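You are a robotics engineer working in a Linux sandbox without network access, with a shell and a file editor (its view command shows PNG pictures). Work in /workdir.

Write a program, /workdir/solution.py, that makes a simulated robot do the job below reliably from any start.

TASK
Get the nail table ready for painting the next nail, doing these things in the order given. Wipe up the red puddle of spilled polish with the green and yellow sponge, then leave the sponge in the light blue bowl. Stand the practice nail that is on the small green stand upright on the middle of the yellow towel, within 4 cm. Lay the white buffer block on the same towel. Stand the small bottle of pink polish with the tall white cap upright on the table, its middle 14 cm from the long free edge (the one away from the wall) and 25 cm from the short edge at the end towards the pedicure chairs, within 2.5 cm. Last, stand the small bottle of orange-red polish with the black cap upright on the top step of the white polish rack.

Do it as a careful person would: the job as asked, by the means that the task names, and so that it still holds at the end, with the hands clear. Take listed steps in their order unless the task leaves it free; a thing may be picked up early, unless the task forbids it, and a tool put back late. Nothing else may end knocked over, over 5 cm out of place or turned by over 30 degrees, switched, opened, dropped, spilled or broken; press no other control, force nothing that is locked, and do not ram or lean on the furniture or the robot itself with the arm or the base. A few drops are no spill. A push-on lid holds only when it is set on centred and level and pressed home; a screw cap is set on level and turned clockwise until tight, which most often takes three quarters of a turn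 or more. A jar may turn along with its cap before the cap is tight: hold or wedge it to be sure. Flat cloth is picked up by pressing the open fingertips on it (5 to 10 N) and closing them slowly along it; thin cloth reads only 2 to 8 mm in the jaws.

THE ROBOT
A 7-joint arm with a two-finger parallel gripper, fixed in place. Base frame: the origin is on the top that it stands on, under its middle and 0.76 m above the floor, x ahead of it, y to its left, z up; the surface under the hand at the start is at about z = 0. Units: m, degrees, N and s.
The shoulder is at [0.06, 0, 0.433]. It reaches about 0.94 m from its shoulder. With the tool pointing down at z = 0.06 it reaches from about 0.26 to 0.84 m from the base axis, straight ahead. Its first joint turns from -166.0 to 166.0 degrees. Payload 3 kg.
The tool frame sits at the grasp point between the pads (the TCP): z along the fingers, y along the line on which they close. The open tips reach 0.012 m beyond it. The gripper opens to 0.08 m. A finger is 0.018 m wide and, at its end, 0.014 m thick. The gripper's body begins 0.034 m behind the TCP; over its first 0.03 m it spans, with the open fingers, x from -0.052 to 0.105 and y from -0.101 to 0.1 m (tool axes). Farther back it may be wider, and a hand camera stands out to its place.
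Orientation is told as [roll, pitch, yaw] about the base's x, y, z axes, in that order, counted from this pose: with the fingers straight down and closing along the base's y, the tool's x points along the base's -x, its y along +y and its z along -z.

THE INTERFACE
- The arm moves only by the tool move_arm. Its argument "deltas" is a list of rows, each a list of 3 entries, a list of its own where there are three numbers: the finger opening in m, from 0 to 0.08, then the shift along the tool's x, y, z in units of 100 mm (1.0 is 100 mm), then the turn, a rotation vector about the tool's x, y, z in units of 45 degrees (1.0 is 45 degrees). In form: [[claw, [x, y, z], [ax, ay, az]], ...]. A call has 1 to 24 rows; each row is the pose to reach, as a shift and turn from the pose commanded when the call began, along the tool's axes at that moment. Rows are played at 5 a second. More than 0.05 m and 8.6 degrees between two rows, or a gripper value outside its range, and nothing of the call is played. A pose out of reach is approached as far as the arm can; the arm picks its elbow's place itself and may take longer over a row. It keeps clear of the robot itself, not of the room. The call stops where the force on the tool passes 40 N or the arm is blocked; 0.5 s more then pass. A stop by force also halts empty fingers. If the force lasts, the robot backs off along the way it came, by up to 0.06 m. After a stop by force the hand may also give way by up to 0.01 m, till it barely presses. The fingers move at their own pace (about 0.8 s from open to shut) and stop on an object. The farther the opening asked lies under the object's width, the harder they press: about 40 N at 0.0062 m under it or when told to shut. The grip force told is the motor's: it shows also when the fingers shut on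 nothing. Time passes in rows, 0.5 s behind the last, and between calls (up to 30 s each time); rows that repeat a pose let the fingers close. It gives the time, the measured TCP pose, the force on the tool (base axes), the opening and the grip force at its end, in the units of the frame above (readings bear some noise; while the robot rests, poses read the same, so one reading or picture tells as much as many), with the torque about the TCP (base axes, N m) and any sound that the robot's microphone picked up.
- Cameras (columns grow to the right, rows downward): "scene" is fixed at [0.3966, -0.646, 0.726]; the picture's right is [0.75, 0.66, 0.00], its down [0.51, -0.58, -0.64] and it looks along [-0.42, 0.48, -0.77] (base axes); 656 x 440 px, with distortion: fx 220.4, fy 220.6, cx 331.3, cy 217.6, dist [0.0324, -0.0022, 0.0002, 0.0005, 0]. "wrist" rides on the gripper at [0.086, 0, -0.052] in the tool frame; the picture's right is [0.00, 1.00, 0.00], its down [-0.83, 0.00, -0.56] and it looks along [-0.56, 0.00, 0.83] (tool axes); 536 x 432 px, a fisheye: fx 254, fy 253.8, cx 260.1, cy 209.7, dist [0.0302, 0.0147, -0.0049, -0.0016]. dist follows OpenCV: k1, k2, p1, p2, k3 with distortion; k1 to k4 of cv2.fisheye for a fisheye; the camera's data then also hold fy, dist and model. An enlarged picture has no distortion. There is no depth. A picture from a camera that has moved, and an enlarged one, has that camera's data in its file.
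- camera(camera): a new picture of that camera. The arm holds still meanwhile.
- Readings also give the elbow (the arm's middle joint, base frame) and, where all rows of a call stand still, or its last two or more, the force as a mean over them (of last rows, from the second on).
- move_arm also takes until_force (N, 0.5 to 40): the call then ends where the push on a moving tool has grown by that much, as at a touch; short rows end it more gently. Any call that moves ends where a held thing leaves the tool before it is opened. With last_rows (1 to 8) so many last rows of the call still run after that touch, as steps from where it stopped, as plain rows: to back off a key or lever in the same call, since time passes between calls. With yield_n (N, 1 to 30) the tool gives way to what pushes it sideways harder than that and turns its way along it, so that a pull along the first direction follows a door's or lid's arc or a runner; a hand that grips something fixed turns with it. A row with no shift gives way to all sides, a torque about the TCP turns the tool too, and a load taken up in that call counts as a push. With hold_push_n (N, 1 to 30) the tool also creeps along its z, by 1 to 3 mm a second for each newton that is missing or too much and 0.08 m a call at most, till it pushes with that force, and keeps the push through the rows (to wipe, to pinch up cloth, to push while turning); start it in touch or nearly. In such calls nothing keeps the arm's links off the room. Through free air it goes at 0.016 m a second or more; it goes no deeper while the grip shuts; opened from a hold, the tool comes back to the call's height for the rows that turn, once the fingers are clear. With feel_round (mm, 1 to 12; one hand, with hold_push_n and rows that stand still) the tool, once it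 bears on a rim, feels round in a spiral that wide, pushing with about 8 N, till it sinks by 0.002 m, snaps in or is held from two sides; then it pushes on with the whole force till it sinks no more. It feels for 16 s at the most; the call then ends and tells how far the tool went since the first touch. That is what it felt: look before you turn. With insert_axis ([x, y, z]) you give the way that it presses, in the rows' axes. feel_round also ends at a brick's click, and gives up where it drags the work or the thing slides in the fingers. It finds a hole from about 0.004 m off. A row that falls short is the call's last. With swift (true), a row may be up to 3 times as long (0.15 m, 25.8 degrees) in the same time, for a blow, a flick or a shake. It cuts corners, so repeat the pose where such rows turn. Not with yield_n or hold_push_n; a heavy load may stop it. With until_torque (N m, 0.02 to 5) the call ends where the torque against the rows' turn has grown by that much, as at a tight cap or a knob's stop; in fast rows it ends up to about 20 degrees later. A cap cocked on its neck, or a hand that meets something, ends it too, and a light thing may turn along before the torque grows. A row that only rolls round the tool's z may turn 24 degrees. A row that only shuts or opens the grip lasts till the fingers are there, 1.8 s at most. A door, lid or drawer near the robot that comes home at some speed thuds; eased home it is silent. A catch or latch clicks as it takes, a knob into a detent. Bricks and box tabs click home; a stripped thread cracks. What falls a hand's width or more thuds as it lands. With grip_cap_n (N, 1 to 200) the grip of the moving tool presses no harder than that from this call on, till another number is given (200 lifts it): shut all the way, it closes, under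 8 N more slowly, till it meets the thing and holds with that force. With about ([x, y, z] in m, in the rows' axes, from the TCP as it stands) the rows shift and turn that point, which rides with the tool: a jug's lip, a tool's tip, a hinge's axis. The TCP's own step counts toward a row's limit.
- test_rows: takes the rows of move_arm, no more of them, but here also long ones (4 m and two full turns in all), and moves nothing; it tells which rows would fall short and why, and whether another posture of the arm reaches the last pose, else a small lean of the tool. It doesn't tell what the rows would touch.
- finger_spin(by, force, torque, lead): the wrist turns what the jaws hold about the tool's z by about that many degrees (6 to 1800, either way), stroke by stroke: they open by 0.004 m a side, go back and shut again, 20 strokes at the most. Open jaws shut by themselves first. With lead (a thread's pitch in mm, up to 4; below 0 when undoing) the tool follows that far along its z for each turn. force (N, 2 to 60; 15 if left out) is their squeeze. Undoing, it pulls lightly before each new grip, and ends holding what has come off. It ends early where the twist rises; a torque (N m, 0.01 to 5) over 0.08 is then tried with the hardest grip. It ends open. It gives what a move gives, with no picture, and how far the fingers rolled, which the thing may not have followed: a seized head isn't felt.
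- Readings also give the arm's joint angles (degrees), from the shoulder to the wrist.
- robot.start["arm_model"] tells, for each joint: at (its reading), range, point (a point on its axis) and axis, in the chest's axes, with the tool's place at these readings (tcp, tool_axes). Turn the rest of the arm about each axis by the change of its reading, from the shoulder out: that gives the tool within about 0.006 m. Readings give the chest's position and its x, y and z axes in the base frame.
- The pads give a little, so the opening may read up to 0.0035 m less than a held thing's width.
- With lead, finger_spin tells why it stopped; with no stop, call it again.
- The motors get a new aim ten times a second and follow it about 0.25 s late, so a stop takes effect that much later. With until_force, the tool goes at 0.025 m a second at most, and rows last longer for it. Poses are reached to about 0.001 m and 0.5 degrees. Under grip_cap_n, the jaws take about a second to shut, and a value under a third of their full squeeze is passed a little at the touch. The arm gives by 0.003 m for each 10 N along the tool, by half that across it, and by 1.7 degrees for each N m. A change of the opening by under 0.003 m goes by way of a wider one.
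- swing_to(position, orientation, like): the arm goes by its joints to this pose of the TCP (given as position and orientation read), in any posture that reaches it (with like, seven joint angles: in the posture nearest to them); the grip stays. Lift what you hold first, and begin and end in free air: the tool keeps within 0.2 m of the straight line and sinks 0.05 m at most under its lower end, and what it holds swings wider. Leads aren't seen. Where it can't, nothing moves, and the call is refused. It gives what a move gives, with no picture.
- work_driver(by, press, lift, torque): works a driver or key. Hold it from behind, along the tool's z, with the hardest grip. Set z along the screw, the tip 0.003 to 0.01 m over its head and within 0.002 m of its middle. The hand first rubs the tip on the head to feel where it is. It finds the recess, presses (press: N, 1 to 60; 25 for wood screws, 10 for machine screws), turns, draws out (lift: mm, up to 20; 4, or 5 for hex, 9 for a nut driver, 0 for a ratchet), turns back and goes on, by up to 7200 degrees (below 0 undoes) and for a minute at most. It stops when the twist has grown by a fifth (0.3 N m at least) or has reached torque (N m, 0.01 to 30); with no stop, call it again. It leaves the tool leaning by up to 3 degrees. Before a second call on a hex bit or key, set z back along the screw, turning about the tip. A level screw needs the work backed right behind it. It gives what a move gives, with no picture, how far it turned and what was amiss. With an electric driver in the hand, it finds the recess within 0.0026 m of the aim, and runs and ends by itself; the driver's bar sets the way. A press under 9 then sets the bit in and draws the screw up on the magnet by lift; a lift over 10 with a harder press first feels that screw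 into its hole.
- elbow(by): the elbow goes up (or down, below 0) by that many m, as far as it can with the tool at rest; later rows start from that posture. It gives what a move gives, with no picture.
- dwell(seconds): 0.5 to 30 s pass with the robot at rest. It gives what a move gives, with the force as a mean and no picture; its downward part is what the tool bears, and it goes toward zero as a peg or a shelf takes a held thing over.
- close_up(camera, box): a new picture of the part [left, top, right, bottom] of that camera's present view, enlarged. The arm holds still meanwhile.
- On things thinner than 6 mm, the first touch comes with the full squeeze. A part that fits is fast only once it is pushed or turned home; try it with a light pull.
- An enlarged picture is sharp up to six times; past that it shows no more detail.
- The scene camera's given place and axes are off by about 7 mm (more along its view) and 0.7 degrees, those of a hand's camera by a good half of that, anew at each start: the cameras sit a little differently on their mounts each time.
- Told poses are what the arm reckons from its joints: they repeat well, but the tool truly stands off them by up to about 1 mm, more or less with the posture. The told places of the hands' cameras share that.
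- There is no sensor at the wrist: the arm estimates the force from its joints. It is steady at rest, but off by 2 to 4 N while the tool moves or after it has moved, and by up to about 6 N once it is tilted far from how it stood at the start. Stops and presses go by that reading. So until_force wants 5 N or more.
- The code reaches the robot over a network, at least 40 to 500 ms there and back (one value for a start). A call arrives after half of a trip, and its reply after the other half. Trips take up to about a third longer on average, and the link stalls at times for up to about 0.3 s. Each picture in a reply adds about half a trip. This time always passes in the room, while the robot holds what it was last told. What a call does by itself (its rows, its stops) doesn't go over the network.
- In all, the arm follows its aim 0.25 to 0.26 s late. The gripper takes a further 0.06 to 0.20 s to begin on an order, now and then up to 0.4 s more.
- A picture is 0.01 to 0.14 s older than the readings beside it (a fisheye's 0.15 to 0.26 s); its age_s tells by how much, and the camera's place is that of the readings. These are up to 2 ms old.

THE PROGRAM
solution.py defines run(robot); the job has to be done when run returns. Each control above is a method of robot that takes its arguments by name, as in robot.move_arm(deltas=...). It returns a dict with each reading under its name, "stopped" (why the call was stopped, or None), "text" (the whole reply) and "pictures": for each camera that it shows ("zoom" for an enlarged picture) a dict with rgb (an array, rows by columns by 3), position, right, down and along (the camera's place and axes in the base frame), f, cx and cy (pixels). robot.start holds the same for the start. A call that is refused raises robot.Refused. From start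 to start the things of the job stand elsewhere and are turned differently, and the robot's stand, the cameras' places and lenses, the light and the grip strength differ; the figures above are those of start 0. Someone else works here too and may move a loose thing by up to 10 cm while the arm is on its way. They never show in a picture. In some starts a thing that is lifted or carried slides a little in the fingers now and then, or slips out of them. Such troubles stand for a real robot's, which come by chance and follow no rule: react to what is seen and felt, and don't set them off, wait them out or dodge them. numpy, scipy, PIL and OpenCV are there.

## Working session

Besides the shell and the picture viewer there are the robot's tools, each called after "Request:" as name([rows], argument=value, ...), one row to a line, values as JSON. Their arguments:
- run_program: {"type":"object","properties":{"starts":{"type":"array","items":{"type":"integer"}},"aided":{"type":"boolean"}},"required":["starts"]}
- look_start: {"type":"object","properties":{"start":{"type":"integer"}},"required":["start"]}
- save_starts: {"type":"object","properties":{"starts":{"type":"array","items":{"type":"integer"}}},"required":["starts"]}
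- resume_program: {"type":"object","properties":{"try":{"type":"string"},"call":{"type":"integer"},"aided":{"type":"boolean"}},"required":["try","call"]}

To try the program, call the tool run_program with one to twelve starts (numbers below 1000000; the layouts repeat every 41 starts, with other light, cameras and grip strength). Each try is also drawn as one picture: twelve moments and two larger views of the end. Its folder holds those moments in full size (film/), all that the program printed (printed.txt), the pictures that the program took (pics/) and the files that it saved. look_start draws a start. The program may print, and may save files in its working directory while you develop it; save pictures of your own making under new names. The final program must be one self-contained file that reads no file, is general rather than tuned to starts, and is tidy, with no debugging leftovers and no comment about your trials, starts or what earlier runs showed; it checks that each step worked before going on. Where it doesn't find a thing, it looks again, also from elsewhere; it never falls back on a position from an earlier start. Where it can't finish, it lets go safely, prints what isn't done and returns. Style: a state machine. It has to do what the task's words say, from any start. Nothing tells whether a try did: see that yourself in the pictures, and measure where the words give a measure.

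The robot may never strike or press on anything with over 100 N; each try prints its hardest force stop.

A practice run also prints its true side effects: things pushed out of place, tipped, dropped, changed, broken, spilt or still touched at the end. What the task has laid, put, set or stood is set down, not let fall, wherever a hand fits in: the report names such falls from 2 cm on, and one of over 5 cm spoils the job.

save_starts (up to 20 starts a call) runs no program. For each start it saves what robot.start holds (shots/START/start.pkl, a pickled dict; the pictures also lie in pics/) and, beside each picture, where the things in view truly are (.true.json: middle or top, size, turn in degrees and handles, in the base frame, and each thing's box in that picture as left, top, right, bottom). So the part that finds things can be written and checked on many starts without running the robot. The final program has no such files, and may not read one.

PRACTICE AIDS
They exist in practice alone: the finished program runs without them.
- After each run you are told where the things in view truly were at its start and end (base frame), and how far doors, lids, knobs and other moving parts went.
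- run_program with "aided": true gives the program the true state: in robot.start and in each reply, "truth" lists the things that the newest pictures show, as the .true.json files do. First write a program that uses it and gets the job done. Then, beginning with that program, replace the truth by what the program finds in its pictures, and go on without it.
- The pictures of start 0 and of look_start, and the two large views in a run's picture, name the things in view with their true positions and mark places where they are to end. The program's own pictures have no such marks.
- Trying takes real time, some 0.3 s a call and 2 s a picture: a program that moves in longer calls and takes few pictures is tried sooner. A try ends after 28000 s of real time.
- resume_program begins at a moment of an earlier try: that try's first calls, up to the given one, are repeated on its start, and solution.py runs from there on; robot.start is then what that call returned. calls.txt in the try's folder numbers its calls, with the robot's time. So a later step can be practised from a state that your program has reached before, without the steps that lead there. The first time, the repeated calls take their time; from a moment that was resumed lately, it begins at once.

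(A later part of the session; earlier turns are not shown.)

Request:
run_program(starts=[200,201,202,203,205,206,208,209], aided=true)

```text
start 200: the program ran to its end; ended at 348 s after 179 calls; force stops 0; side effects: polish pink tipped; polish pink was dropped, not set down; sponge was laid on the spill, not wiped over it; pink polish was let fall 8 cm into its place; picture: runs/028_start200/film.png
truly, at the start (base frame, m): sponge middle [0.287, 0.086, 0.016]; soak bowl middle [0.24, -0.16, 0.028], turned 0.0 degrees; practice nail on the green stand middle [0.43, 0.297, 0.013], turned -35.0 degrees; yellow hand towel middle [0.287, 0.832, 0.003], its own corners [[0.133, 0.682, 0.003], [0.415, 0.677, 0.003], [0.431, 0.964, 0.003], [0.148, 0.97, 0.003]], 100% lying open; white buffer block middle [0.083, 0.466, 0.013], turned 14.0 degrees; pink polish middle [0.2, 0.35, 0.025], turned -90.0 degrees; nail table top [0.255, 0.275, 0.0], turned 0.0 degrees; coral polish middle [0.26, 0.28, 0.025], turned -70.0 degrees; top step of the polish rack top [0.585, 0.19, 0.061], turned 0.0 degrees; pink polish brush cap middle [0.2, 0.35, 0.042], turned -90.0 degrees; nail lamp key middle [0.36, 0.55, 0.099], slid to -0.0 (shut 0.0, open 0.002); coral polish brush cap middle [0.26, 0.28, 0.042], turned -70.0 degrees; nail lamp middle [0.4, 0.55, 0.049], turned 0.0 degrees; practice nail on the gold stand middle [0.185, 0.19, 0.013], turned 0.0 degrees; practice nail on the grey stand middle [0.197, 0.115, 0.013], turned 0.0 degrees
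truly, at the end (base frame, m): sponge middle [0.287, 0.086, 0.016]; soak bowl middle [0.24, -0.16, 0.028], turned 0.0 degrees; practice nail on the green stand middle [0.279, 0.813, 0.018], turned -111.0 degrees; yellow hand towel middle [0.287, 0.832, 0.003], its own corners [[0.133, 0.682, 0.003], [0.415, 0.677, 0.003], [0.431, 0.964, 0.003], [0.148, 0.97, 0.003]], 100% lying open; white buffer block middle [0.222, 0.774, 0.018], turned -97.0 degrees; pink polish middle [0.016, 0.647, 0.016], turned -49.0 degrees; nail table top [0.255, 0.275, 0.0], turned 0.0 degrees; coral polish middle [0.585, 0.299, 0.087], turned 30.0 degrees; top step of the polish rack top [0.585, 0.19, 0.061], turned 0.0 degrees; coral polish brush cap middle [0.585, 0.299, 0.104], turned 30.0 degrees; taupe polish brush cap middle [0.587, 0.23, 0.104], turned -95.0 degrees; taupe polish middle [0.587, 0.23, 0.087], turned -95.0 degrees; black polish brush cap middle [0.523, 0.32, 0.054], turned -88.0 degrees; white polish brush cap middle [0.523, 0.255, 0.054], turned -84.0 degrees; teal polish brush cap middle [0.587, 0.175, 0.104], turned -94.0 degrees; teal polish middle [0.587, 0.175, 0.087], turned -94.0 degrees
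truly, parts that move: nail lamp key slides from 0 (shut) to 2 (open) mm: -0 at the start, -0 to -0 on the way, -0 at the end; sanitiser spray trigger turns from 0 (shut) to 20 (open) degrees: -0 at the start, -0 to -0 on the way, -0 at the end; massage lotion pump slides from 0 (shut) to 13 (open) mm: -0 at the start, -0 to -0 on the way, -0 at the end; dial turns from 0 (shut) to 355 (open) degrees: 0 at the start, 0 to 0 on the way, 0 at the end
CARRY: the practice nail has left the fingers
The table is ready.
CARRY: the buffer block has left the fingers
The table is ready.
CARRY: the pink polish has left the fingers
REACH: the hand has no room to take the pink polish
REACH: the hand has no room to take the pink polish
REACH: the hand has no room to take the pink polish
Not done: stand the pink polish at its place.
CARRY: the orange-red polish has left the fingers
The table is ready.

start 201: the program ran to its end; ended at 327 s after 212 calls; force stops 0; side effects: polish pink tipped; polish pink was dropped, not set down; nail old was dropped, not set down; sponge was laid on the spill, not wiped over it; practice nail on the green stand was let fall 19 cm into its place; pink polish was let fall 5 cm into its place; picture: runs/028_start201/film.png
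truly, at the start (base frame, m): sponge middle [0.281, 0.025, 0.016]; soak bowl middle [0.24, -0.247, 0.028], turned -75.0 degrees; practice nail on the green stand middle [0.447, 0.325, 0.013], turned -93.0 degrees; yellow hand towel middle [0.287, 0.782, 0.003], its own corners [[0.133, 0.632, 0.003], [0.415, 0.627, 0.003], [0.431, 0.914, 0.003], [0.148, 0.92, 0.003]], 100% lying open; white buffer block middle [0.111, 0.417, 0.013], turned -144.0 degrees; pink polish middle [0.2, 0.3, 0.025], turned -90.0 degrees; nail table top [0.255, 0.225, 0.0], turned 0.0 degrees; coral polish middle [0.26, 0.23, 0.025], turned -70.0 degrees; top step of the polish rack top [0.585, 0.14, 0.061], turned 0.0 degrees; pink polish brush cap middle [0.2, 0.3, 0.042], turned -90.0 degrees; nail lamp key middle [0.36, 0.5, 0.099], slid to -0.0 (shut 0.0, open 0.002); coral polish brush cap middle [0.26, 0.23, 0.042], turned -70.0 degrees; nail lamp middle [0.4, 0.5, 0.049], turned 0.0 degrees; practice nail on the gold stand middle [0.185, 0.14, 0.013], turned 0.0 degrees
truly, at the end (base frame, m): sponge middle [0.281, 0.025, 0.016]; soak bowl middle [0.24, -0.247, 0.028], turned -75.0 degrees; practice nail on the green stand middle [0.537, 0.315, 0.02], turned -136.0 degrees; yellow hand towel middle [0.287, 0.782, 0.003], its own corners [[0.133, 0.632, 0.003], [0.415, 0.627, 0.003], [0.431, 0.914, 0.003], [0.148, 0.92, 0.003]], 100% lying open; white buffer block middle [0.288, 0.715, 0.018], turned 147.0 degrees; pink polish middle [0.092, 0.622, 0.016], turned -168.0 degrees; nail table top [0.255, 0.225, 0.0], turned 0.0 degrees; coral polish middle [0.585, 0.247, 0.087], turned 101.0 degrees; top step of the polish rack top [0.585, 0.14, 0.061], turned 0.0 degrees;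 coral polish brush cap middle [0.585, 0.247, 0.104], turned 101.0 degrees; taupe polish brush cap middle [0.587, 0.18, 0.104], turned -95.0 degrees; taupe polish middle [0.587, 0.18, 0.087], turned -95.0 degrees; black polish brush cap middle [0.523, 0.27, 0.054], turned -88.0 degrees; white polish brush cap middle [0.523, 0.205, 0.054], turned -84.0 degrees; teal polish brush cap middle [0.587, 0.125, 0.104], turned -94.0 degrees; teal polish middle [0.587, 0.125, 0.087], turned -94.0 degrees
truly, parts that move: nail lamp key slides from 0 (shut) to 2 (open) mm: -0 at the start, -0 to -0 on the way, -0 at the end; sanitiser spray trigger turns from 0 (shut) to 20 (open) degrees: -0 at the start, -0 to -0 on the way, -0 at the end; massage lotion pump slides from 0 (shut) to 13 (open) mm: -0 at the start, -0 to -0 on the way, -0 at the end; dial turns from 0 (shut) to 355 (open) degrees: 0 at the start, 0 to 0 on the way, 0 at the end
CARRY: the practice nail has left the fingers
REACH: the hand has no room to take the practice nail
REACH: the hand has no room to take the practice nail
REACH: the hand has no room to take the practice nail
Not done: stand the practice nail on the middle of the towel.
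CARRY: the buffer block has left the fingers
The table is ready.
CARRY: the pink polish has left the fingers
REACH: the hand has no room to take the pink polish
REACH: the hand has no room to take the pink polish
REACH: the hand has no room to take the pink polish
Not done: stand the pink polish at its place.
CARRY: the orange-red polish has left the fingers
GRIP: the orange-red polish has left the fingers
GRIP: the orange-red polish has left the fingers
The table is ready.

start 202: the program ran to its end; ended at 390 s after 194 calls; force stops 0; side effects: nail old was dropped, not set down; polish coral was dropped, not set down; buffer white was dropped, not set down; sponge was laid on the spill, not wiped over it; picture: runs/028_start202/film.png
truly, at the start (base frame, m): sponge middle [0.297, 0.033, 0.016]; soak bowl middle [0.272, -0.243, 0.028], turned -105.0 degrees; practice nail on the green stand middle [0.393, 0.265, 0.013], turned -26.0 degrees; yellow hand towel middle [0.287, 0.782, 0.003], its own corners [[0.133, 0.632, 0.003], [0.415, 0.627, 0.003], [0.431, 0.914, 0.003], [0.148, 0.92, 0.003]], 100% lying open; white buffer block middle [0.247, 0.399, 0.013], turned 53.0 degrees; pink polish middle [0.2, 0.3, 0.025], turned -90.0 degrees; nail table top [0.255, 0.225, 0.0], turned 0.0 degrees; coral polish middle [0.26, 0.23, 0.025], turned -70.0 degrees; top step of the polish rack top [0.585, 0.14, 0.061], turned 0.0 degrees; coral polish brush cap middle [0.26, 0.23, 0.042], turned -70.0 degrees; pink polish brush cap middle [0.2, 0.3, 0.042], turned -90.0 degrees; nail lamp key middle [0.36, 0.5, 0.099], slid to -0.0 (shut 0.0, open 0.002); black polish brush cap middle [0.523, 0.27, 0.054], turned -88.0 degrees; nail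 lamp middle [0.4, 0.5, 0.049], turned 0.0 degrees; white polish brush cap middle [0.523, 0.205, 0.054], turned -84.0 degrees; black polish middle [0.523, 0.27, 0.037], turned -88.0 degrees
truly, at the end (base frame, m): sponge middle [0.297, 0.033, 0.016]; soak bowl middle [0.272, -0.243, 0.028], turned -105.0 degrees; practice nail on the green stand middle [0.291, 0.789, 0.018], turned -90.0 degrees; yellow hand towel middle [0.288, 0.782, 0.003], its own corners [[0.135, 0.632, 0.003], [0.415, 0.627, 0.003], [0.431, 0.914, 0.003], [0.148, 0.92, 0.003]], 100% lying open; white buffer block middle [0.217, 0.723, 0.018], turned 58.0 degrees; pink polish middle [0.018, 0.703, 0.025], turned -146.0 degrees; nail table top [0.255, 0.225, 0.0], turned 0.0 degrees; coral polish middle [0.584, 0.25, 0.087], turned 112.0 degrees; top step of the polish rack top [0.585, 0.14, 0.061], turned 0.0 degrees; coral polish brush cap middle [0.584, 0.25, 0.104], turned 112.0 degrees; taupe polish brush cap middle [0.587, 0.18, 0.104], turned -95.0 degrees; black polish brush cap middle [0.523, 0.27, 0.054], turned -88.0 degrees; taupe polish middle [0.587, 0.18, 0.087], turned -95.0 degrees; white polish brush cap middle [0.523, 0.205, 0.054], turned -84.0 degrees; teal polish brush cap middle [0.587, 0.125, 0.104], turned -94.0 degrees; teal polish middle [0.587, 0.125, 0.087], turned -94.0 degrees
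truly, parts that move: nail lamp key slides from 0 (shut) to 2 (open) mm: -0 at the start, -0 to -0 on the way, -0 at the end; sanitiser spray trigger turns from 0 (shut) to 20 (open) degrees: -0 at the start, -0 to -0 on the way, -0 at the end; massage lotion pump slides from 0 (shut) to 13 (open) mm: -0 at the start, -0 to -0 on the way, -0 at the end; dial turns from 0 (shut) to 355 (open) degrees: 0 at the start, 0 to 0 on the way, 0 at the end
CARRY: the practice nail has left the fingers
The table is ready.
CARRY: the buffer block has left the fingers
The table is ready.
CARRY: the pink polish has left the fingers
GRIP: the pink polish has left the fingers
The table is ready.
CARRY: the orange-red polish has left the fingers
The table is ready.

start 203: the program ran to its end; ended at 263 s after 172 calls; force stops 0; side effects: polish coral was dropped, not set down; nail old was dropped, not set down; sponge was laid on the spill, not wiped over it; picture: runs/028_start203/film.png
truly, at the start (base frame, m): sponge middle [0.345, -0.028, 0.016]; soak bowl middle [0.183, -0.248, 0.028], turned 178.0 degrees; practice nail on the green stand middle [0.303, 0.279, 0.013], turned -96.0 degrees; yellow hand towel middle [0.287, 0.732, 0.003], its own corners [[0.133, 0.582, 0.003], [0.415, 0.577, 0.003], [0.431, 0.864, 0.003], [0.148, 0.87, 0.003]], 100% lying open; white buffer block middle [0.142, 0.432, 0.013], turned -119.0 degrees; pink polish middle [0.2, 0.25, 0.025], turned -90.0 degrees; nail table top [0.255, 0.175, 0.0], turned 0.0 degrees; coral polish middle [0.26, 0.18, 0.025], turned -70.0 degrees; top step of the polish rack top [0.585, 0.09, 0.061], turned 0.0 degrees; nail lamp key middle [0.36, 0.45, 0.099], slid to -0.0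 (shut 0.0, open 0.002); nail lamp middle [0.4, 0.45, 0.049], turned 0.0 degrees; pink polish brush cap middle [0.2, 0.25, 0.042], turned -90.0 degrees; coral polish brush cap middle [0.26, 0.18, 0.042], turned -70.0 degrees; nail lamp plug middle [0.624, 0.62, 0.2], turned -90.0 degrees; massage lotion pump middle [0.561, 0.69, 0.156], slid to -0.0 (shut 0.0, open 0.013); black polish brush cap middle [0.523, 0.22, 0.054], turned -88.0 degrees
truly, at the end (base frame, m): sponge middle [0.345, -0.028, 0.016]; soak bowl middle [0.183, -0.248, 0.028], turned 178.0 degrees; practice nail on the green stand middle [0.286, 0.727, 0.018], turned -38.0 degrees; yellow hand towel middle [0.288, 0.731, 0.003], its own corners [[0.14, 0.576, 0.003], [0.415, 0.577, 0.003], [0.429, 0.865, 0.003], [0.146, 0.864, 0.003]], 100% lying open; white buffer block middle [0.221, 0.681, 0.018], turned -123.0 degrees; pink polish middle [0.024, 0.657, 0.025], turned -64.0 degrees; nail table top [0.255, 0.175, 0.0], turned 0.0 degrees; coral polish middle [0.585, 0.198, 0.087], turned 104.0 degrees; top step of the polish rack top [0.585, 0.09, 0.061], turned 0.0 degrees; coral polish brush cap middle [0.585, 0.198, 0.104], turned 104.0 degrees; taupe polish brush cap middle [0.587, 0.13, 0.104], turned -95.0 degrees; black polish brush cap middle [0.523, 0.22, 0.054], turned -88.0 degrees; taupe polish middle [0.587, 0.13, 0.087], turned -95.0 degrees; white polish brush cap middle [0.523, 0.155, 0.054], turned -84.0 degrees; teal polish brush cap middle [0.587, 0.075, 0.104], turned -94.0 degrees; teal polish middle [0.587, 0.075, 0.087], turned -94.0 degrees
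truly, parts that move: nail lamp key slides from 0 (shut) to 2 (open) mm: -0 at the start, -0 to -0 on the way, -0 at the end; massage lotion pump slides from 0 (shut) to 13 (open) mm: -0 at the start, -0 to -0 on the way, -0 at the end; sanitiser spray trigger turns from 0 (shut) to 20 (open) degrees: -0 at the start, -0 to -0 on the way, -0 at the end; dial turns from 0 (shut) to 355 (open) degrees: 0 at the start, 0 to 0 on the way, 0 at the end
CARRY: the practice nail has left the fingers
The table is ready.
CARRY: the buffer block has left the fingers
The table is ready.
CARRY: the pink polish has left the fingers
The table is ready.
CARRY: the orange-red polish has left the fingers
The table is ready.

start 205: the program ran to its end; ended at 308 s after 181 calls; force stops 0; side effects: polish pink tipped; polish pink was dropped, not set down; nail old was dropped, not set down; polish coral was dropped, not set down; sponge was laid on the spill, not wiped over it; pink polish was let fall 8 cm into its place; picture: runs/028_start205/film.png
truly, at the start (base frame, m): sponge middle [0.327, 0.041, 0.016]; soak bowl middle [0.23, -0.255, 0.028], turned 100.0 degrees; practice nail on the green stand middle [0.422, 0.316, 0.013], turned 147.0 degrees; yellow hand towel middle [0.287, 0.782, 0.003], its own corners [[0.133, 0.632, 0.003], [0.415, 0.627, 0.003], [0.431, 0.914, 0.003], [0.148, 0.92, 0.003]], 100% lying open; white buffer block middle [0.087, 0.411, 0.013], turned -21.0 degrees; pink polish middle [0.2, 0.3, 0.025], turned -90.0 degrees; nail table top [0.255, 0.225, 0.0], turned 0.0 degrees; coral polish middle [0.26, 0.23, 0.025], turned -70.0 degrees; top step of the polish rack top [0.585, 0.14, 0.061], turned 0.0 degrees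; nail lamp key middle [0.36, 0.5, 0.099], slid to -0.0 (shut 0.0, open 0.002); pink polish brush cap middle [0.2, 0.3, 0.042], turned -90.0 degrees; nail lamp middle [0.4, 0.5, 0.049], turned 0.0 degrees; coral polish brush cap middle [0.26, 0.23, 0.042], turned -70.0 degrees
truly, at the end (base frame, m): sponge middle [0.327, 0.041, 0.016]; soak bowl middle [0.23, -0.255, 0.028], turned 100.0 degrees; practice nail on the green stand middle [0.295, 0.787, 0.018], turned 71.0 degrees; yellow hand towel middle [0.287, 0.781, 0.003], its own corners [[0.135, 0.628, 0.003], [0.415, 0.627, 0.003], [0.429, 0.914, 0.003], [0.146, 0.914, 0.003]], 100% lying open; white buffer block middle [0.222, 0.723, 0.018], turned -4.0 degrees; pink polish middle [0.083, 0.59, 0.016], turned -115.0 degrees; nail table top [0.255, 0.225, 0.0], turned 0.0 degrees; coral polish middle [0.587, 0.247, 0.087], turned 113.0 degrees; top step of the polish rack top [0.585, 0.14, 0.061], turned 0.0 degrees; coral polish brush cap middle [0.587, 0.247, 0.104], turned 113.0 degrees; taupe polish brush cap middle [0.587, 0.18, 0.104], turned -95.0 degrees; taupe polish middle [0.587, 0.18, 0.087], turned -95.0 degrees; black polish brush cap middle [0.523, 0.27, 0.054], turned -88.0 degrees; white polish brush cap middle [0.523, 0.205, 0.054], turned -84.0 degrees; teal polish brush cap middle [0.587, 0.125, 0.104], turned -94.0 degrees; teal polish middle [0.587, 0.125, 0.087], turned -94.0 degrees
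truly, parts that move: nail lamp key slides from 0 (shut) to 2 (open) mm: -0 at the start, -0 to -0 on the way, -0 at the end; sanitiser spray trigger turns from 0 (shut) to 20 (open) degrees: -0 at the start, -0 to -0 on the way, -0 at the end; massage lotion pump slides from 0 (shut) to 13 (open) mm: -0 at the start, -0 to -0 on the way, -0 at the end; dial turns from 0 (shut) to 355 (open) degrees: 0 at the start, 0 to 0 on the way, 0 at the end
CARRY: the practice nail has left the fingers
The table is ready.
CARRY: the buffer block has left the fingers
The table is ready.
CARRY: the pink polish has left the fingers
REACH: the hand has no room to take the pink polish
REACH: the hand has no room to take the pink polish
REACH: the hand has no room to take the pink polish
Not done: stand the pink polish at its place.
CARRY: the orange-red polish has left the fingers
The table is ready.

start 206: the program ran to its end; ended at 315 s after 176 calls; force stops 0; side effects: nail old was dropped, not set down; polish coral was dropped, not set down; sponge was laid on the spill, not wiped over it; picture: runs/028_start206/film.png
truly, at the start (base frame, m): sponge middle [0.376, -0.029, 0.016]; soak bowl middle [0.24, -0.26, 0.028], turned 0.0 degrees; practice nail on the green stand middle [0.377, 0.262, 0.013], turned 149.0 degrees; yellow hand towel middle [0.287, 0.732, 0.003], its own corners [[0.133, 0.582, 0.003], [0.415, 0.577, 0.003], [0.431, 0.864, 0.003], [0.148, 0.87, 0.003]], 100% lying open; white buffer block middle [0.112, 0.508, 0.013], turned -62.0 degrees; pink polish middle [0.2, 0.25, 0.025], turned -90.0 degrees; nail table top [0.255, 0.175, 0.0], turned 0.0 degrees; coral polish middle [0.26, 0.18, 0.025], turned -70.0 degrees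; top step of the polish rack top [0.587, 0.143, 0.061], turned 6.0 degrees; taupe polish brush cap middle [0.585, 0.183, 0.104], turned -89.0 degrees; teal polish brush cap middle [0.59, 0.128, 0.104], turned -88.0 degrees; white polish brush cap middle [0.518, 0.201, 0.054], turned -78.0 degrees; taupe polish middle [0.585, 0.183, 0.087], turned -89.0 degrees; black polish brush cap middle [0.511, 0.266, 0.054], turned -81.0 degrees; yellow polish brush cap middle [0.596, 0.074, 0.104], turned -74.0 degrees; mint polish brush cap middle [0.525, 0.137, 0.054], turned -95.0 degrees
truly, at the end (base frame, m): sponge middle [0.376, -0.029, 0.016]; soak bowl middle [0.24, -0.26, 0.028], turned 0.0 degrees; practice nail on the green stand middle [0.293, 0.741, 0.018], turned 172.0 degrees; yellow hand towel middle [0.288, 0.732, 0.003], its own corners [[0.135, 0.582, 0.003], [0.415, 0.577, 0.003], [0.431, 0.864, 0.003], [0.148, 0.869, 0.003]], 100% lying open; white buffer block middle [0.218, 0.679, 0.018], turned -93.0 degrees; pink polish middle [0.023, 0.651, 0.025], turned -99.0 degrees; nail table top [0.255, 0.175, 0.0], turned 0.0 degrees; coral polish middle [0.578, 0.249, 0.087], turned 106.0 degrees; top step of the polish rack top [0.587, 0.143, 0.061], turned 6.0 degrees; coral polish brush cap middle [0.578, 0.249, 0.104], turned 106.0 degrees; taupe polish brush cap middle [0.585, 0.183, 0.104], turned -89.0 degrees; black polish brush cap middle [0.511, 0.266, 0.054], turned -81.0 degrees; taupe polish middle [0.585, 0.183, 0.087], turned -89.0 degrees; white polish brush cap middle [0.518, 0.201, 0.054], turned -78.0 degrees; teal polish brush cap middle [0.59, 0.128, 0.104], turned -88.0 degrees; teal polish middle [0.59, 0.128, 0.087], turned -88.0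 degrees
truly, parts that move: nail lamp key slides from 0 (shut) to 2 (open) mm: -0 at the start, -0 to -0 on the way, -0 at the end; sanitiser spray trigger turns from 0 (shut) to 20 (open) degrees: -0 at the start, -0 to -0 on the way, -0 at the end; massage lotion pump slides from 0 (shut) to 13 (open) mm: -0 at the start, -0 to -0 on the way, -0 at the end; dial turns from 0 (shut) to 355 (open) degrees: 0 at the start, 0 to 0 on the way, 0 at the end
CARRY: the practice nail has left the fingers
The table is ready.
CARRY: the buffer block has left the fingers
The table is ready.
CARRY: the pink polish has left the fingers
The table is ready.
CARRY: the orange-red polish has left the fingers
The table is ready.

start 208: the program ran to its end; ended at 263 s after 167 calls; force stops 0; side effects: polish pink tipped; polish pink was dropped, not set down; nail old was dropped, not set down; polish coral was dropped, not set down; sponge was laid on the spill, not wiped over it; picture: runs/028_start208/film.png
truly, at the start (base frame, m): sponge middle [0.276, -0.231, 0.016]; soak bowl middle [0.021, -0.35, 0.028], turned 112.0 degrees; practice nail on the green stand middle [0.433, 0.023, 0.013], turned 149.0 degrees; yellow hand towel middle [0.756, 0.35, 0.003], its own corners [[0.541, 0.353, 0.003], [0.737, 0.15, 0.003], [0.951, 0.342, 0.003], [0.755, 0.546, 0.003]], 100% lying open; white buffer block middle [0.351, 0.203, 0.013], turned -43.0 degrees; pink polish middle [0.354, 0.071, 0.025], turned -135.0 degrees; nail table top [0.339, -0.021, 0.0], turned -45.0 degrees; coral polish middle [0.346, -0.021, 0.025], turned -115.0 degrees; top step of the polish rack top [0.513, -0.315, 0.061], turned -45.0 degrees; pink polish brush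 cap middle [0.354, 0.071, 0.042], turned -135.0 degrees; nail lamp key middle [0.608, 0.099, 0.099], slid to -0.0 (shut 0.0, open 0.002); coral polish brush cap middle [0.346, -0.021, 0.042], turned -115.0 degrees; nail lamp middle [0.636, 0.071, 0.049], turned -45.0 degrees
truly, at the end (base frame, m): sponge middle [0.276, -0.231, 0.016]; soak bowl middle [0.021, -0.35, 0.028], turned 112.0 degrees; practice nail on the green stand middle [0.766, 0.353, 0.018], turned -160.0 degrees; yellow hand towel middle [0.756, 0.35, 0.003], its own corners [[0.542, 0.352, 0.003], [0.736, 0.15, 0.003], [0.951, 0.342, 0.003], [0.755, 0.546, 0.003]], 100% lying open; white buffer block middle [0.668, 0.355, 0.018], turned -47.0 degrees; pink polish middle [0.444, 0.257, 0.016], turned -44.0 degrees; nail table top [0.339, -0.021, 0.0], turned -45.0 degrees; coral polish middle [0.588, -0.241, 0.087], turned 63.0 degrees; top step of the polish rack top [0.513, -0.315, 0.061], turned -45.0 degrees; coral polish brush cap middle [0.588, -0.241, 0.104], turned 63.0 degrees; taupe polish brush cap middle [0.542, -0.288, 0.104], turned -140.0 degrees; black polish brush cap middle [0.561, -0.179, 0.054], turned -133.0 degrees; taupe polish middle [0.542, -0.288, 0.087], turned -140.0 degrees; white polish brush cap middle [0.515, -0.225, 0.054], turned -129.0 degrees; teal polish brush cap middle [0.503, -0.327, 0.104], turned -139.0 degrees; teal polish middle [0.503, -0.327, 0.087], turned -139.0 degrees
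truly, parts that move: nail lamp key slides from 0 (shut) to 2 (open) mm: -0 at the start, -0 to -0 on the way, -0 at the end; sanitiser spray trigger turns from 0 (shut) to 20 (open) degrees: -0 at the start, -0 to -0 on the way, -0 at the end; massage lotion pump slides from 0 (shut) to 13 (open) mm: -0 at the start, -0 to -0 on the way, -0 at the end; dial turns from 0 (shut) to 355 (open) degrees: 0 at the start, 0 to 0 on the way, 0 at the end
CARRY: the practice nail has left the fingers
The table is ready.
CARRY: the buffer block has left the fingers
The table is ready.
CARRY: the pink polish has left the fingers
REACH: the hand has no room to take the pink polish
REACH: the hand has no room to take the pink polish
REACH: the hand has no room to take the pink polish
Not done: stand the pink polish at its place.
CARRY: the orange-red polish has left the fingers
The table is ready.

start 209: the program ran to its end; ended at 280 s after 186 calls; force stops 0; side effects: polish pink tipped; polish pink was dropped, not set down; nail old was dropped, not set down; polish coral was dropped, not set down; buffer white was dropped, not set down; sponge was laid on the spill, not wiped over it; picture: runs/028_start209/film.png
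truly, at the start (base frame, m): sponge middle [0.403, -0.159, 0.016]; soak bowl middle [0.081, -0.28, 0.028], turned 9.0 degrees; practice nail on the green stand middle [0.281, 0.148, 0.013], turned 70.0 degrees; yellow hand towel middle [0.287, 0.582, 0.003], its own corners [[0.133, 0.432, 0.003], [0.415, 0.427, 0.003], [0.431, 0.714, 0.003], [0.148, 0.72, 0.003]], 100% lying open; white buffer block middle [0.374, 0.064, 0.013], turned -171.0 degrees; pink polish middle [0.2, 0.1, 0.025], turned -90.0 degrees; nail table top [0.255, 0.025, 0.0], turned 0.0 degrees; coral polish middle [0.26, 0.03, 0.025], turned -70.0 degrees; top step of the polish rack top [0.585, -0.06, 0.061], turned 0.0 degrees; nail lamp key middle [0.36, 0.3, 0.099], slid to -0.0 (shut 0.0, open 0.002); nail lamp middle [0.4, 0.3, 0.049], turned 0.0 degrees; massage lotion pump middle [0.561, 0.54, 0.156], slid to -0.0 (shut 0.0, open 0.013); pink polish brush cap middle [0.2, 0.1, 0.042], turned -90.0 degrees; nail lamp cord middle [0.584, 0.407, 0.036]; massage lotion bottle middle [0.575, 0.54, 0.061], turned -90.0 degrees; coral polish brush cap middle [0.26, 0.03, 0.042], turned -70.0 degrees
truly, at the end (base frame, m): sponge middle [0.403, -0.159, 0.016]; soak bowl middle [0.081, -0.28, 0.028], turned 9.0 degrees; practice nail on the green stand middle [0.291, 0.589, 0.018], turned 72.0 degrees; yellow hand towel middle [0.287, 0.582, 0.003], its own corners [[0.133, 0.432, 0.003], [0.415, 0.427, 0.003], [0.431, 0.714, 0.003], [0.148, 0.72, 0.003]], 100% lying open; white buffer block middle [0.363, 0.586, 0.018], turned -65.0 degrees; pink polish middle [0.153, 0.107, 0.016], turned -69.0 degrees; nail table top [0.255, 0.025, 0.0], turned 0.0 degrees; coral polish middle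 [0.584, 0.047, 0.087], turned 101.0 degrees; top step of the polish rack top [0.585, -0.06, 0.061], turned 0.0 degrees; coral polish brush cap middle [0.584, 0.047, 0.104], turned 101.0 degrees; taupe polish brush cap middle [0.587, -0.02, 0.104], turned -95.0 degrees; black polish brush cap middle [0.523, 0.07, 0.054], turned -88.0 degrees; taupe polish middle [0.587, -0.02, 0.087], turned -95.0 degrees; white polish brush cap middle [0.523, 0.005, 0.054], turned -84.0 degrees; teal polish brush cap middle [0.587, -0.075, 0.104], turned -94.0 degrees; black polish middle [0.523, 0.07, 0.037], turned -88.0 degrees
truly, parts that move: nail lamp key slides from 0 (shut) to 2 (open) mm: -0 at the start, -0 to -0 on the way, -0 at the end; massage lotion pump slides from 0 (shut) to 13 (open) mm: -0 at the start, -0 to -0 on the way, -0 at the end; sanitiser spray trigger turns from 0 (shut) to 20 (open) degrees: -0 at the start, -0 to -0 on the way, -0 at the end; dial turns from 0 (shut) to 355 (open) degrees: 0 at the start, 0 to 0 on the way, 0 at the end
CARRY: the practice nail has left the fingers
The table is ready.
CARRY: the buffer block has left the fingers
The table is ready.
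CARRY: the pink polish has left the fingers
REACH: the hand has no room to take the pink polish
REACH: the hand has no room to take the pink polish
REACH: the hand has no room to take the pink polish
Not done: stand the pink polish at its place.
CARRY: the orange-red polish has left the fingers
The table is ready.
```

```bash
cd /workdir; for s in 200 201 202 203 205 206 208 209; do echo "== $s"; grep -A60 SABOTAGE runs/028_start$s/log.txt | awk '/SABOTAGE/{print; n=0; f=1; next} f&&/truth:|find|plan|!!!/{ if(n++<6) print}' | grep -v 'left the fingers' | sed 's/  */ /g' | cut -c1-150 | awk '/SABOTAGE/{p=($0~/polish/)} p'; done
```

```text
== 200
SABOTAGE pink polish [0.1517 0.5561 0.138 ]
 truth: pink polish [0.152 0.557 0.105] -> [0.054 0.679 0.105] tilt 1
 truth: pink polish [0.054 0.679 0.105] -> [0.016 0.647 0.016] tilt 93
 find pink polish n=2 score=0.87 [0.034 0.662 0.016] yaw=-141 up=0.00 err [17.8 15. ] tyaw=-49
!!! Trouble('the hand has no room to take the pink polish')
 find pink polish n=2 score=0.73 [0.034 0.662 0.016] yaw=-141 up=0.00 err [17.7 15.2] tyaw=-49
SABOTAGE orange-red polish [0.325 0.2642 0.1558]
 truth: coral polish [0.324 0.266 0.122] -> [0.339 0.256 0.025] tilt 0
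 find orange-red polish n=2 score=0.65 [0.338 0.258 0. ] yaw=140 up=1.00 err [-0.9 1.7] tyaw=-131
 plan p=[0.338 0.258 0.058] az=43 r=0.38 tw=-177 tilt=-30 cost=6 hold [0. 0. 0.058] open 0.042 clear [0.052]
 find orange-red polish n=1 score=0.79 [0.339 0.256 0. ] yaw=37 up=1.00 err [-0.1 0.1] tyaw=-131
 find orange-red polish n=1 score=0.87 [0.34 0.256 0. ] yaw=140 up=1.00 err [0.5 0.4] tyaw=-131
== 201
SABOTAGE pink polish [0.1569 0.506 0.1376]
 truth: pink polish [0.157 0.507 0.104] -> [0.092 0.622 0.016] tilt 93
 find pink polish n=2 score=0.73 [0.102 0.601 0.016] yaw=113 up=0.00 err [ 9.6 -21.4] tyaw=-168
!!! Trouble('the hand has no room to take the pink polish')
 find pink polish n=2 score=0.76 [0.1 0.6 0.016] yaw=111 up=0.00 err [ 8.1 -21.5] tyaw=-168
!!! Trouble('the hand has no room to take the pink polish')
SABOTAGE orange-red polish [0.2817 0.2344 0.23 ]
 truth: coral polish [0.281 0.235 0.197] -> [0.308 0.243 0.025] tilt 0
 find orange-red polish n=2 score=0.69 [0.307 0.242 0. ] yaw=121 up=1.00 err [-0.5 -1. ] tyaw=-70
 plan p=[0.307 0.242 0.058] az=44 r=0.35 tw=-142 tilt=-30 cost=4 hold [0. 0. 0.058] open 0.042 clear [0.052]
 find orange-red polish n=1 score=0.88 [0.308 0.242 0. ] yaw=9 up=1.00 err [ 0.1 -1.3] tyaw=-70
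 find orange-red polish n=1 score=0.89 [0.308 0.242 0. ] yaw=6 up=1.00 err [ 0.4 -1.5] tyaw=-70
== 202
SABOTAGE pink polish [0.1621 0.5165 0.1368]
 truth: pink polish [0.161 0.515 0.103] -> [0.13 0.557 0.025] tilt 0
 find pink polish n=2 score=0.86 [0.128 0.558 0. ] yaw=73 up=1.00 err [-1.8 0.6] tyaw=-120
 plan p=[0.128 0.558 0.058] az=83 r=0.56 tw=73 tilt=-10 cost=2 hold [0. 0. 0.058] open 0.042 clear [0.08]
 find pink polish n=1 score=0.89 [0.127 0.556 0. ] yaw=-140 up=1.00 err [-3. -0.5] tyaw=-120
 find pink polish n=1 score=0.84 [0.126 0.557 0. ] yaw=11 up=1.00 err [-3.8 -0.4] tyaw=-120
SABOTAGE orange-red polish [0.2794 0.2369 0.2303]
 truth: coral polish [0.279 0.237 0.197] -> [0.317 0.246 0.025] tilt 0
 find orange-red polish n=2 score=0.66 [0.315 0.247 0. ] yaw=7 up=1.00 err [-1.6 1.2] tyaw=-72
 plan p=[0.315 0.247 0.058] az=44 r=0.36 tw=-143 tilt=-30 cost=4 hold [0. 0. 0.058] open 0.042 clear [0.0506]
 find orange-red polish n=1 score=0.83 [0.316 0.247 0. ] yaw=5 up=1.00 err [-0.8 0.8] tyaw=-72
 find orange-red polish n=1 score=0.83 [0.317 0.247 0. ] yaw=-164 up=1.00 err [-0. 0.8] tyaw=-72
== 203
SABOTAGE pink polish [0.1653 0.4709 0.1364]
 truth: pink polish [0.165 0.47 0.103] -> [0.132 0.511 0.025] tilt 0
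 find pink polish n=2 score=0.89 [0.13 0.51 0. ] yaw=71 up=1.00 err [-1.6 -0.9] tyaw=-80
 plan p=[0.13 0.51 0.058] az=82 r=0.51 tw=-62 tilt=0 cost=0 hold [0. 0. 0.058] open 0.042 clear [0.0743]
 find pink polish n=1 score=0.93 [0.13 0.51 0. ] yaw=-96 up=1.00 err [-1.7 -1.3] tyaw=-80
 find pink polish n=1 score=0.95 [0.13 0.51 0. ] yaw=-96 up=1.00 err [-1.7 -1.3] tyaw=-80
SABOTAGE orange-red polish [0.2895 0.1933 0.2299]
 truth: coral polish [0.289 0.194 0.196] -> [0.324 0.202 0.025] tilt 0
 find orange-red polish n=2 score=0.72 [0.322 0.202 0. ] yaw=114 up=1.00 err [-1.8 -0.2] tyaw=-69
 plan p=[0.322 0.202 0.058] az=38 r=0.33 tw=-150 tilt=-30 cost=3 hold [0. 0. 0.058] open 0.042 clear [0.044]
 find orange-red polish n=1 score=0.90 [0.323 0.201 0. ] yaw=8 up=1.00 err [-0.7 -0.5] tyaw=-69
 find orange-red polish n=1 score=0.89 [0.324 0.201 0. ] yaw=6 up=1.00 err [-0. -0.8] tyaw=-69
== 205
SABOTAGE pink polish [0.1628 0.5171 0.1366]
 truth: pink polish [0.163 0.518 0.103] -> [0.083 0.59 0.016] tilt 93
 find pink polish n=2 score=0.74 [0.105 0.58 0.016] yaw=158 up=0.00 err [21.8 -9.7] tyaw=-115
!!! Trouble('the hand has no room to take the pink polish')
 find pink polish n=2 score=0.85 [0.104 0.58 0.016] yaw=157 up=0.00 err [ 21.1 -10.4] tyaw=-115
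!!! Trouble('the hand has no room to take the pink polish')
SABOTAGE orange-red polish [0.2814 0.2358 0.2296]
 truth: coral polish [0.28 0.236 0.196] -> [0.303 0.243 0.025] tilt 0
 find orange-red polish n=2 score=0.62 [0.304 0.243 0. ] yaw=1 up=1.00 err [ 0.6 -0.2] tyaw=-70
 plan p=[0.304 0.243 0.058] az=45 r=0.34 tw=-142 tilt=-30 cost=3 hold [0. 0. 0.058] open 0.042 clear [0.0534]
 find orange-red polish n=1 score=0.85 [0.304 0.242 0. ] yaw=7 up=1.00 err [ 1.2 -1. ] tyaw=-70
 find orange-red polish n=1 score=0.85 [0.306 0.242 0. ] yaw=-163 up=1.00 err [ 2.5 -1. ] tyaw=-70
== 206
SABOTAGE pink polish [0.1638 0.4696 0.1362]
 truth: pink polish [0.163 0.471 0.102] -> [0.141 0.5 0.025] tilt 0
 find pink polish n=2 score=0.92 [0.141 0.5 0. ] yaw=96 up=1.00 err [-0.4 0.1] tyaw=-60
 plan p=[0.141 0.5 0.058] az=81 r=0.51 tw=-168 tilt=-10 cost=0 hold [0. 0. 0.058] open 0.042 clear [0.0618]
 find pink polish n=1 score=0.96 [0.142 0.499 0. ] yaw=99 up=1.00 err [ 1.2 -0.8] tyaw=-60
 find pink polish n=1 score=0.96 [0.142 0.5 0. ] yaw=99 up=1.00 err [ 1.1 -0.4] tyaw=-60
SABOTAGE orange-red polish [0.2819 0.187 0.2294]
 truth: coral polish [0.28 0.186 0.196] -> [0.309 0.198 0.025] tilt 0
 find orange-red polish n=2 score=0.68 [0.31 0.198 0. ] yaw=165 up=1.00 err [ 1.4 -0.1] tyaw=-70
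 plan p=[0.31 0.198 0.058] az=38 r=0.32 tw=-152 tilt=-30 cost=3 hold [0. 0. 0.058] open 0.042 clear [0.0483]
 find orange-red polish n=1 score=0.89 [0.311 0.197 0. ] yaw=11 up=1.00 err [ 1.5 -1.3] tyaw=-70
 find orange-red polish n=1 score=0.89 [0.31 0.197 0. ] yaw=-160 up=1.00 err [ 1.5 -1.4] tyaw=-70
== 208
SABOTAGE pink polish [0.4841 0.2506 0.1369]
 truth: pink polish [0.485 0.251 0.103] -> [0.444 0.257 0.016] tilt 93
 find pink polish n=2 score=0.77 [0.462 0.271 0.016] yaw=-143 up=0.00 err [18.1 14.1] tyaw=-44
!!! Trouble('the hand has no room to take the pink polish')
 find pink polish n=2 score=0.75 [0.461 0.27 0.016] yaw=-143 up=0.00 err [16.8 12.6] tyaw=-44
!!! Trouble('the hand has no room to take the pink polish')
SABOTAGE orange-red polish [ 0.366 -0.0283 0.1902]
 truth: coral polish [ 0.366 -0.027 0.157] -> [ 0.385 -0.041 0.025] tilt 0
 find orange-red polish n=2 score=0.72 [ 0.384 -0.042 0. ] yaw=81 up=1.00 err [-0.9 -0.6] tyaw=-115
 plan p=[ 0.384 -0.042 0.058] az=-7 r=0.33 tw=-144 tilt=-30 cost=3 hold [0. 0. 0.058] open 0.042 clear [0.0573]
 find orange-red polish n=1 score=0.87 [ 0.384 -0.043 0. ] yaw=167 up=1.00 err [-0.6 -1.6] tyaw=-115
 find orange-red polish n=1 score=0.89 [ 0.385 -0.043 0. ] yaw=167 up=1.00 err [-0.5 -1.7] tyaw=-115
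== 209
SABOTAGE pink polish [0.2253 0.0933 0.1905]
 truth: pink polish [0.226 0.093 0.157] -> [0.153 0.107 0.016] tilt 93
 find pink polish n=2 score=0.80 [0.174 0.114 0.016] yaw=-166 up=0.00 err [21.2 7.3] tyaw=-69
!!! Trouble('the hand has no room to take the pink polish')
 find pink polish n=2 score=0.82 [0.175 0.113 0.016] yaw=-163 up=0.00 err [21.9 6. ] tyaw=-69
!!! Trouble('the hand has no room to take the pink polish')
SABOTAGE orange-red polish [0.2817 0.033 0.1907]
 truth: coral polish [0.28 0.033 0.158] -> [0.314 0.037 0.025] tilt 0
 find orange-red polish n=2 score=0.79 [0.312 0.036 0. ] yaw=-172 up=1.00 err [-1.5 -0.6] tyaw=-72
 plan p=[0.312 0.036 0.058] az=8 r=0.26 tw=-160 tilt=-30 cost=3 hold [0. 0. 0.058] open 0.042 clear [0.0591]
 find orange-red polish n=1 score=0.79 [0.312 0.037 0. ] yaw=-172 up=1.00 err [-2.2 -0.4] tyaw=-72
 find orange-red polish n=1 score=0.89 [0.314 0.036 0. ] yaw=-172 up=1.00 err [-0.1 -1. ] tyaw=-72
```

```bash
cd /workdir; for s in 201 202; do echo "== $s"; grep -A9 '^GRIP' runs/028_start$s/log.txt | grep -B6 '!!!' | sed 's/move_//; s/ cpu=.*//; s/  */ /g; s/; the commanded.*//; s/q=\[[^]]*\]//' | cut -c1-150; done; grep -A14 'SABOTAGE practice' runs/028_start201/log.txt | grep 'truth\|find\|SAB' | cut -c1-160;  grep 'find practice' runs/028_start201/log.txt | cut -c1-140
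```

```text
== 201
GRIP [orange-red polish]
 163 9 t=254 p=[0.3085 0.2414 0.058 ] F=[-1.5 0.6 0.6] gap=0.0420  {'until_force': 7} 
 164 2 t=256 p=[0.3085 0.2414 0.058 ] F=[-1.5 0.3 0.8] gap=0.0209  {'grip_cap_n': 20} 
 inhand [16. -1. 29. 2.]
 165 5 t=258 p=[0.3288 0.2437 0.1349] F=[-2.3 1.9 1. ] gap=0.0000  stopped in row 5: the held thing left the tool
 truth: coral polish [0.308 0.242 0.025] -> [0.316 0.238 0.025] tilt 0
!!! Trouble('the orange-red polish has left the fingers')
--
GRIP [orange-red polish]
 180 9 t=281 p=[0.3173 0.2374 0.0582] F=[-1.1 0.6 2.4] gap=0.0422  {'until_force': 7} 
 181 2 t=283 p=[0.3173 0.2374 0.0582] F=[-1.5 0.4 2.6] gap=0.0211  {'grip_cap_n': 20} 
 inhand [15. -1. 29. 1.]
 182 5 t=284 p=[0.3378 0.2395 0.1356] F=[-1.5 1. 0.5] gap=0.0000  stopped in row 5: the held thing left the tool
 truth: coral polish [0.316 0.238 0.025] -> [0.327 0.234 0.025] tilt 0
!!! Trouble('the orange-red polish has left the fingers')
== 202
GRIP [pink polish]
 129 9 t=264 p=[0.1263 0.5574 0.0577] F=[-1.2 0.8 -0.1] gap=0.0421  {'until_force': 7} 
 130 2 t=266 p=[0.1262 0.5572 0.0575] F=[0. 0.3 0.6] gap=0.0209  {'grip_cap_n': 20} 
 inhand [ 2. -0. 33. 2.]
 131 5 t=269 p=[0.1189 0.5552 0.1372] F=[-0.3 -0.9 -1.3] gap=0.0000  stopped in row 5: the held thing left the tool
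 truth: pink polish [0.13 0.558 0.025] -> [0.124 0.566 0.025] tilt 0
!!! Trouble('the pink polish has left the fingers')
SABOTAGE practice nail [0.4481 0.3316 0.2295]
      truth: practice nail on the green stand [0.449 0.332 0.219] -> [0.537 0.315 0.02 ] tilt 24
  find practice nail n=11 score=0.77 [0.447 0.323 0.   ] yaw=87 up=1.00 err [ 0.3 -1.5] tyaw=-93
  find practice nail n=1 score=0.89 [0.448 0.324 0.   ] yaw=87 up=1.00 err [ 0.7 -0.5] tyaw=-93
  find practice nail n=1 score=0.91 [0.447 0.325 0.   ] yaw=87 up=1.00 err [ 0.3 -0.1] tyaw=-93
  find practice nail n=2 score=0.80 [0.539 0.308 0.   ] yaw=78 up=1.00 err [ 2.2 -7.4] tyaw=-136
  find practice nail n=2 score=0.65 [0.539 0.311 0.   ] yaw=43 up=1.00 err [ 2.4 -4.3] tyaw=-136
  find practice nail n=2 score=0.70 [0.541 0.312 0.   ] yaw=-86 up=1.00 err [ 3.6 -2.8] tyaw=-136
```

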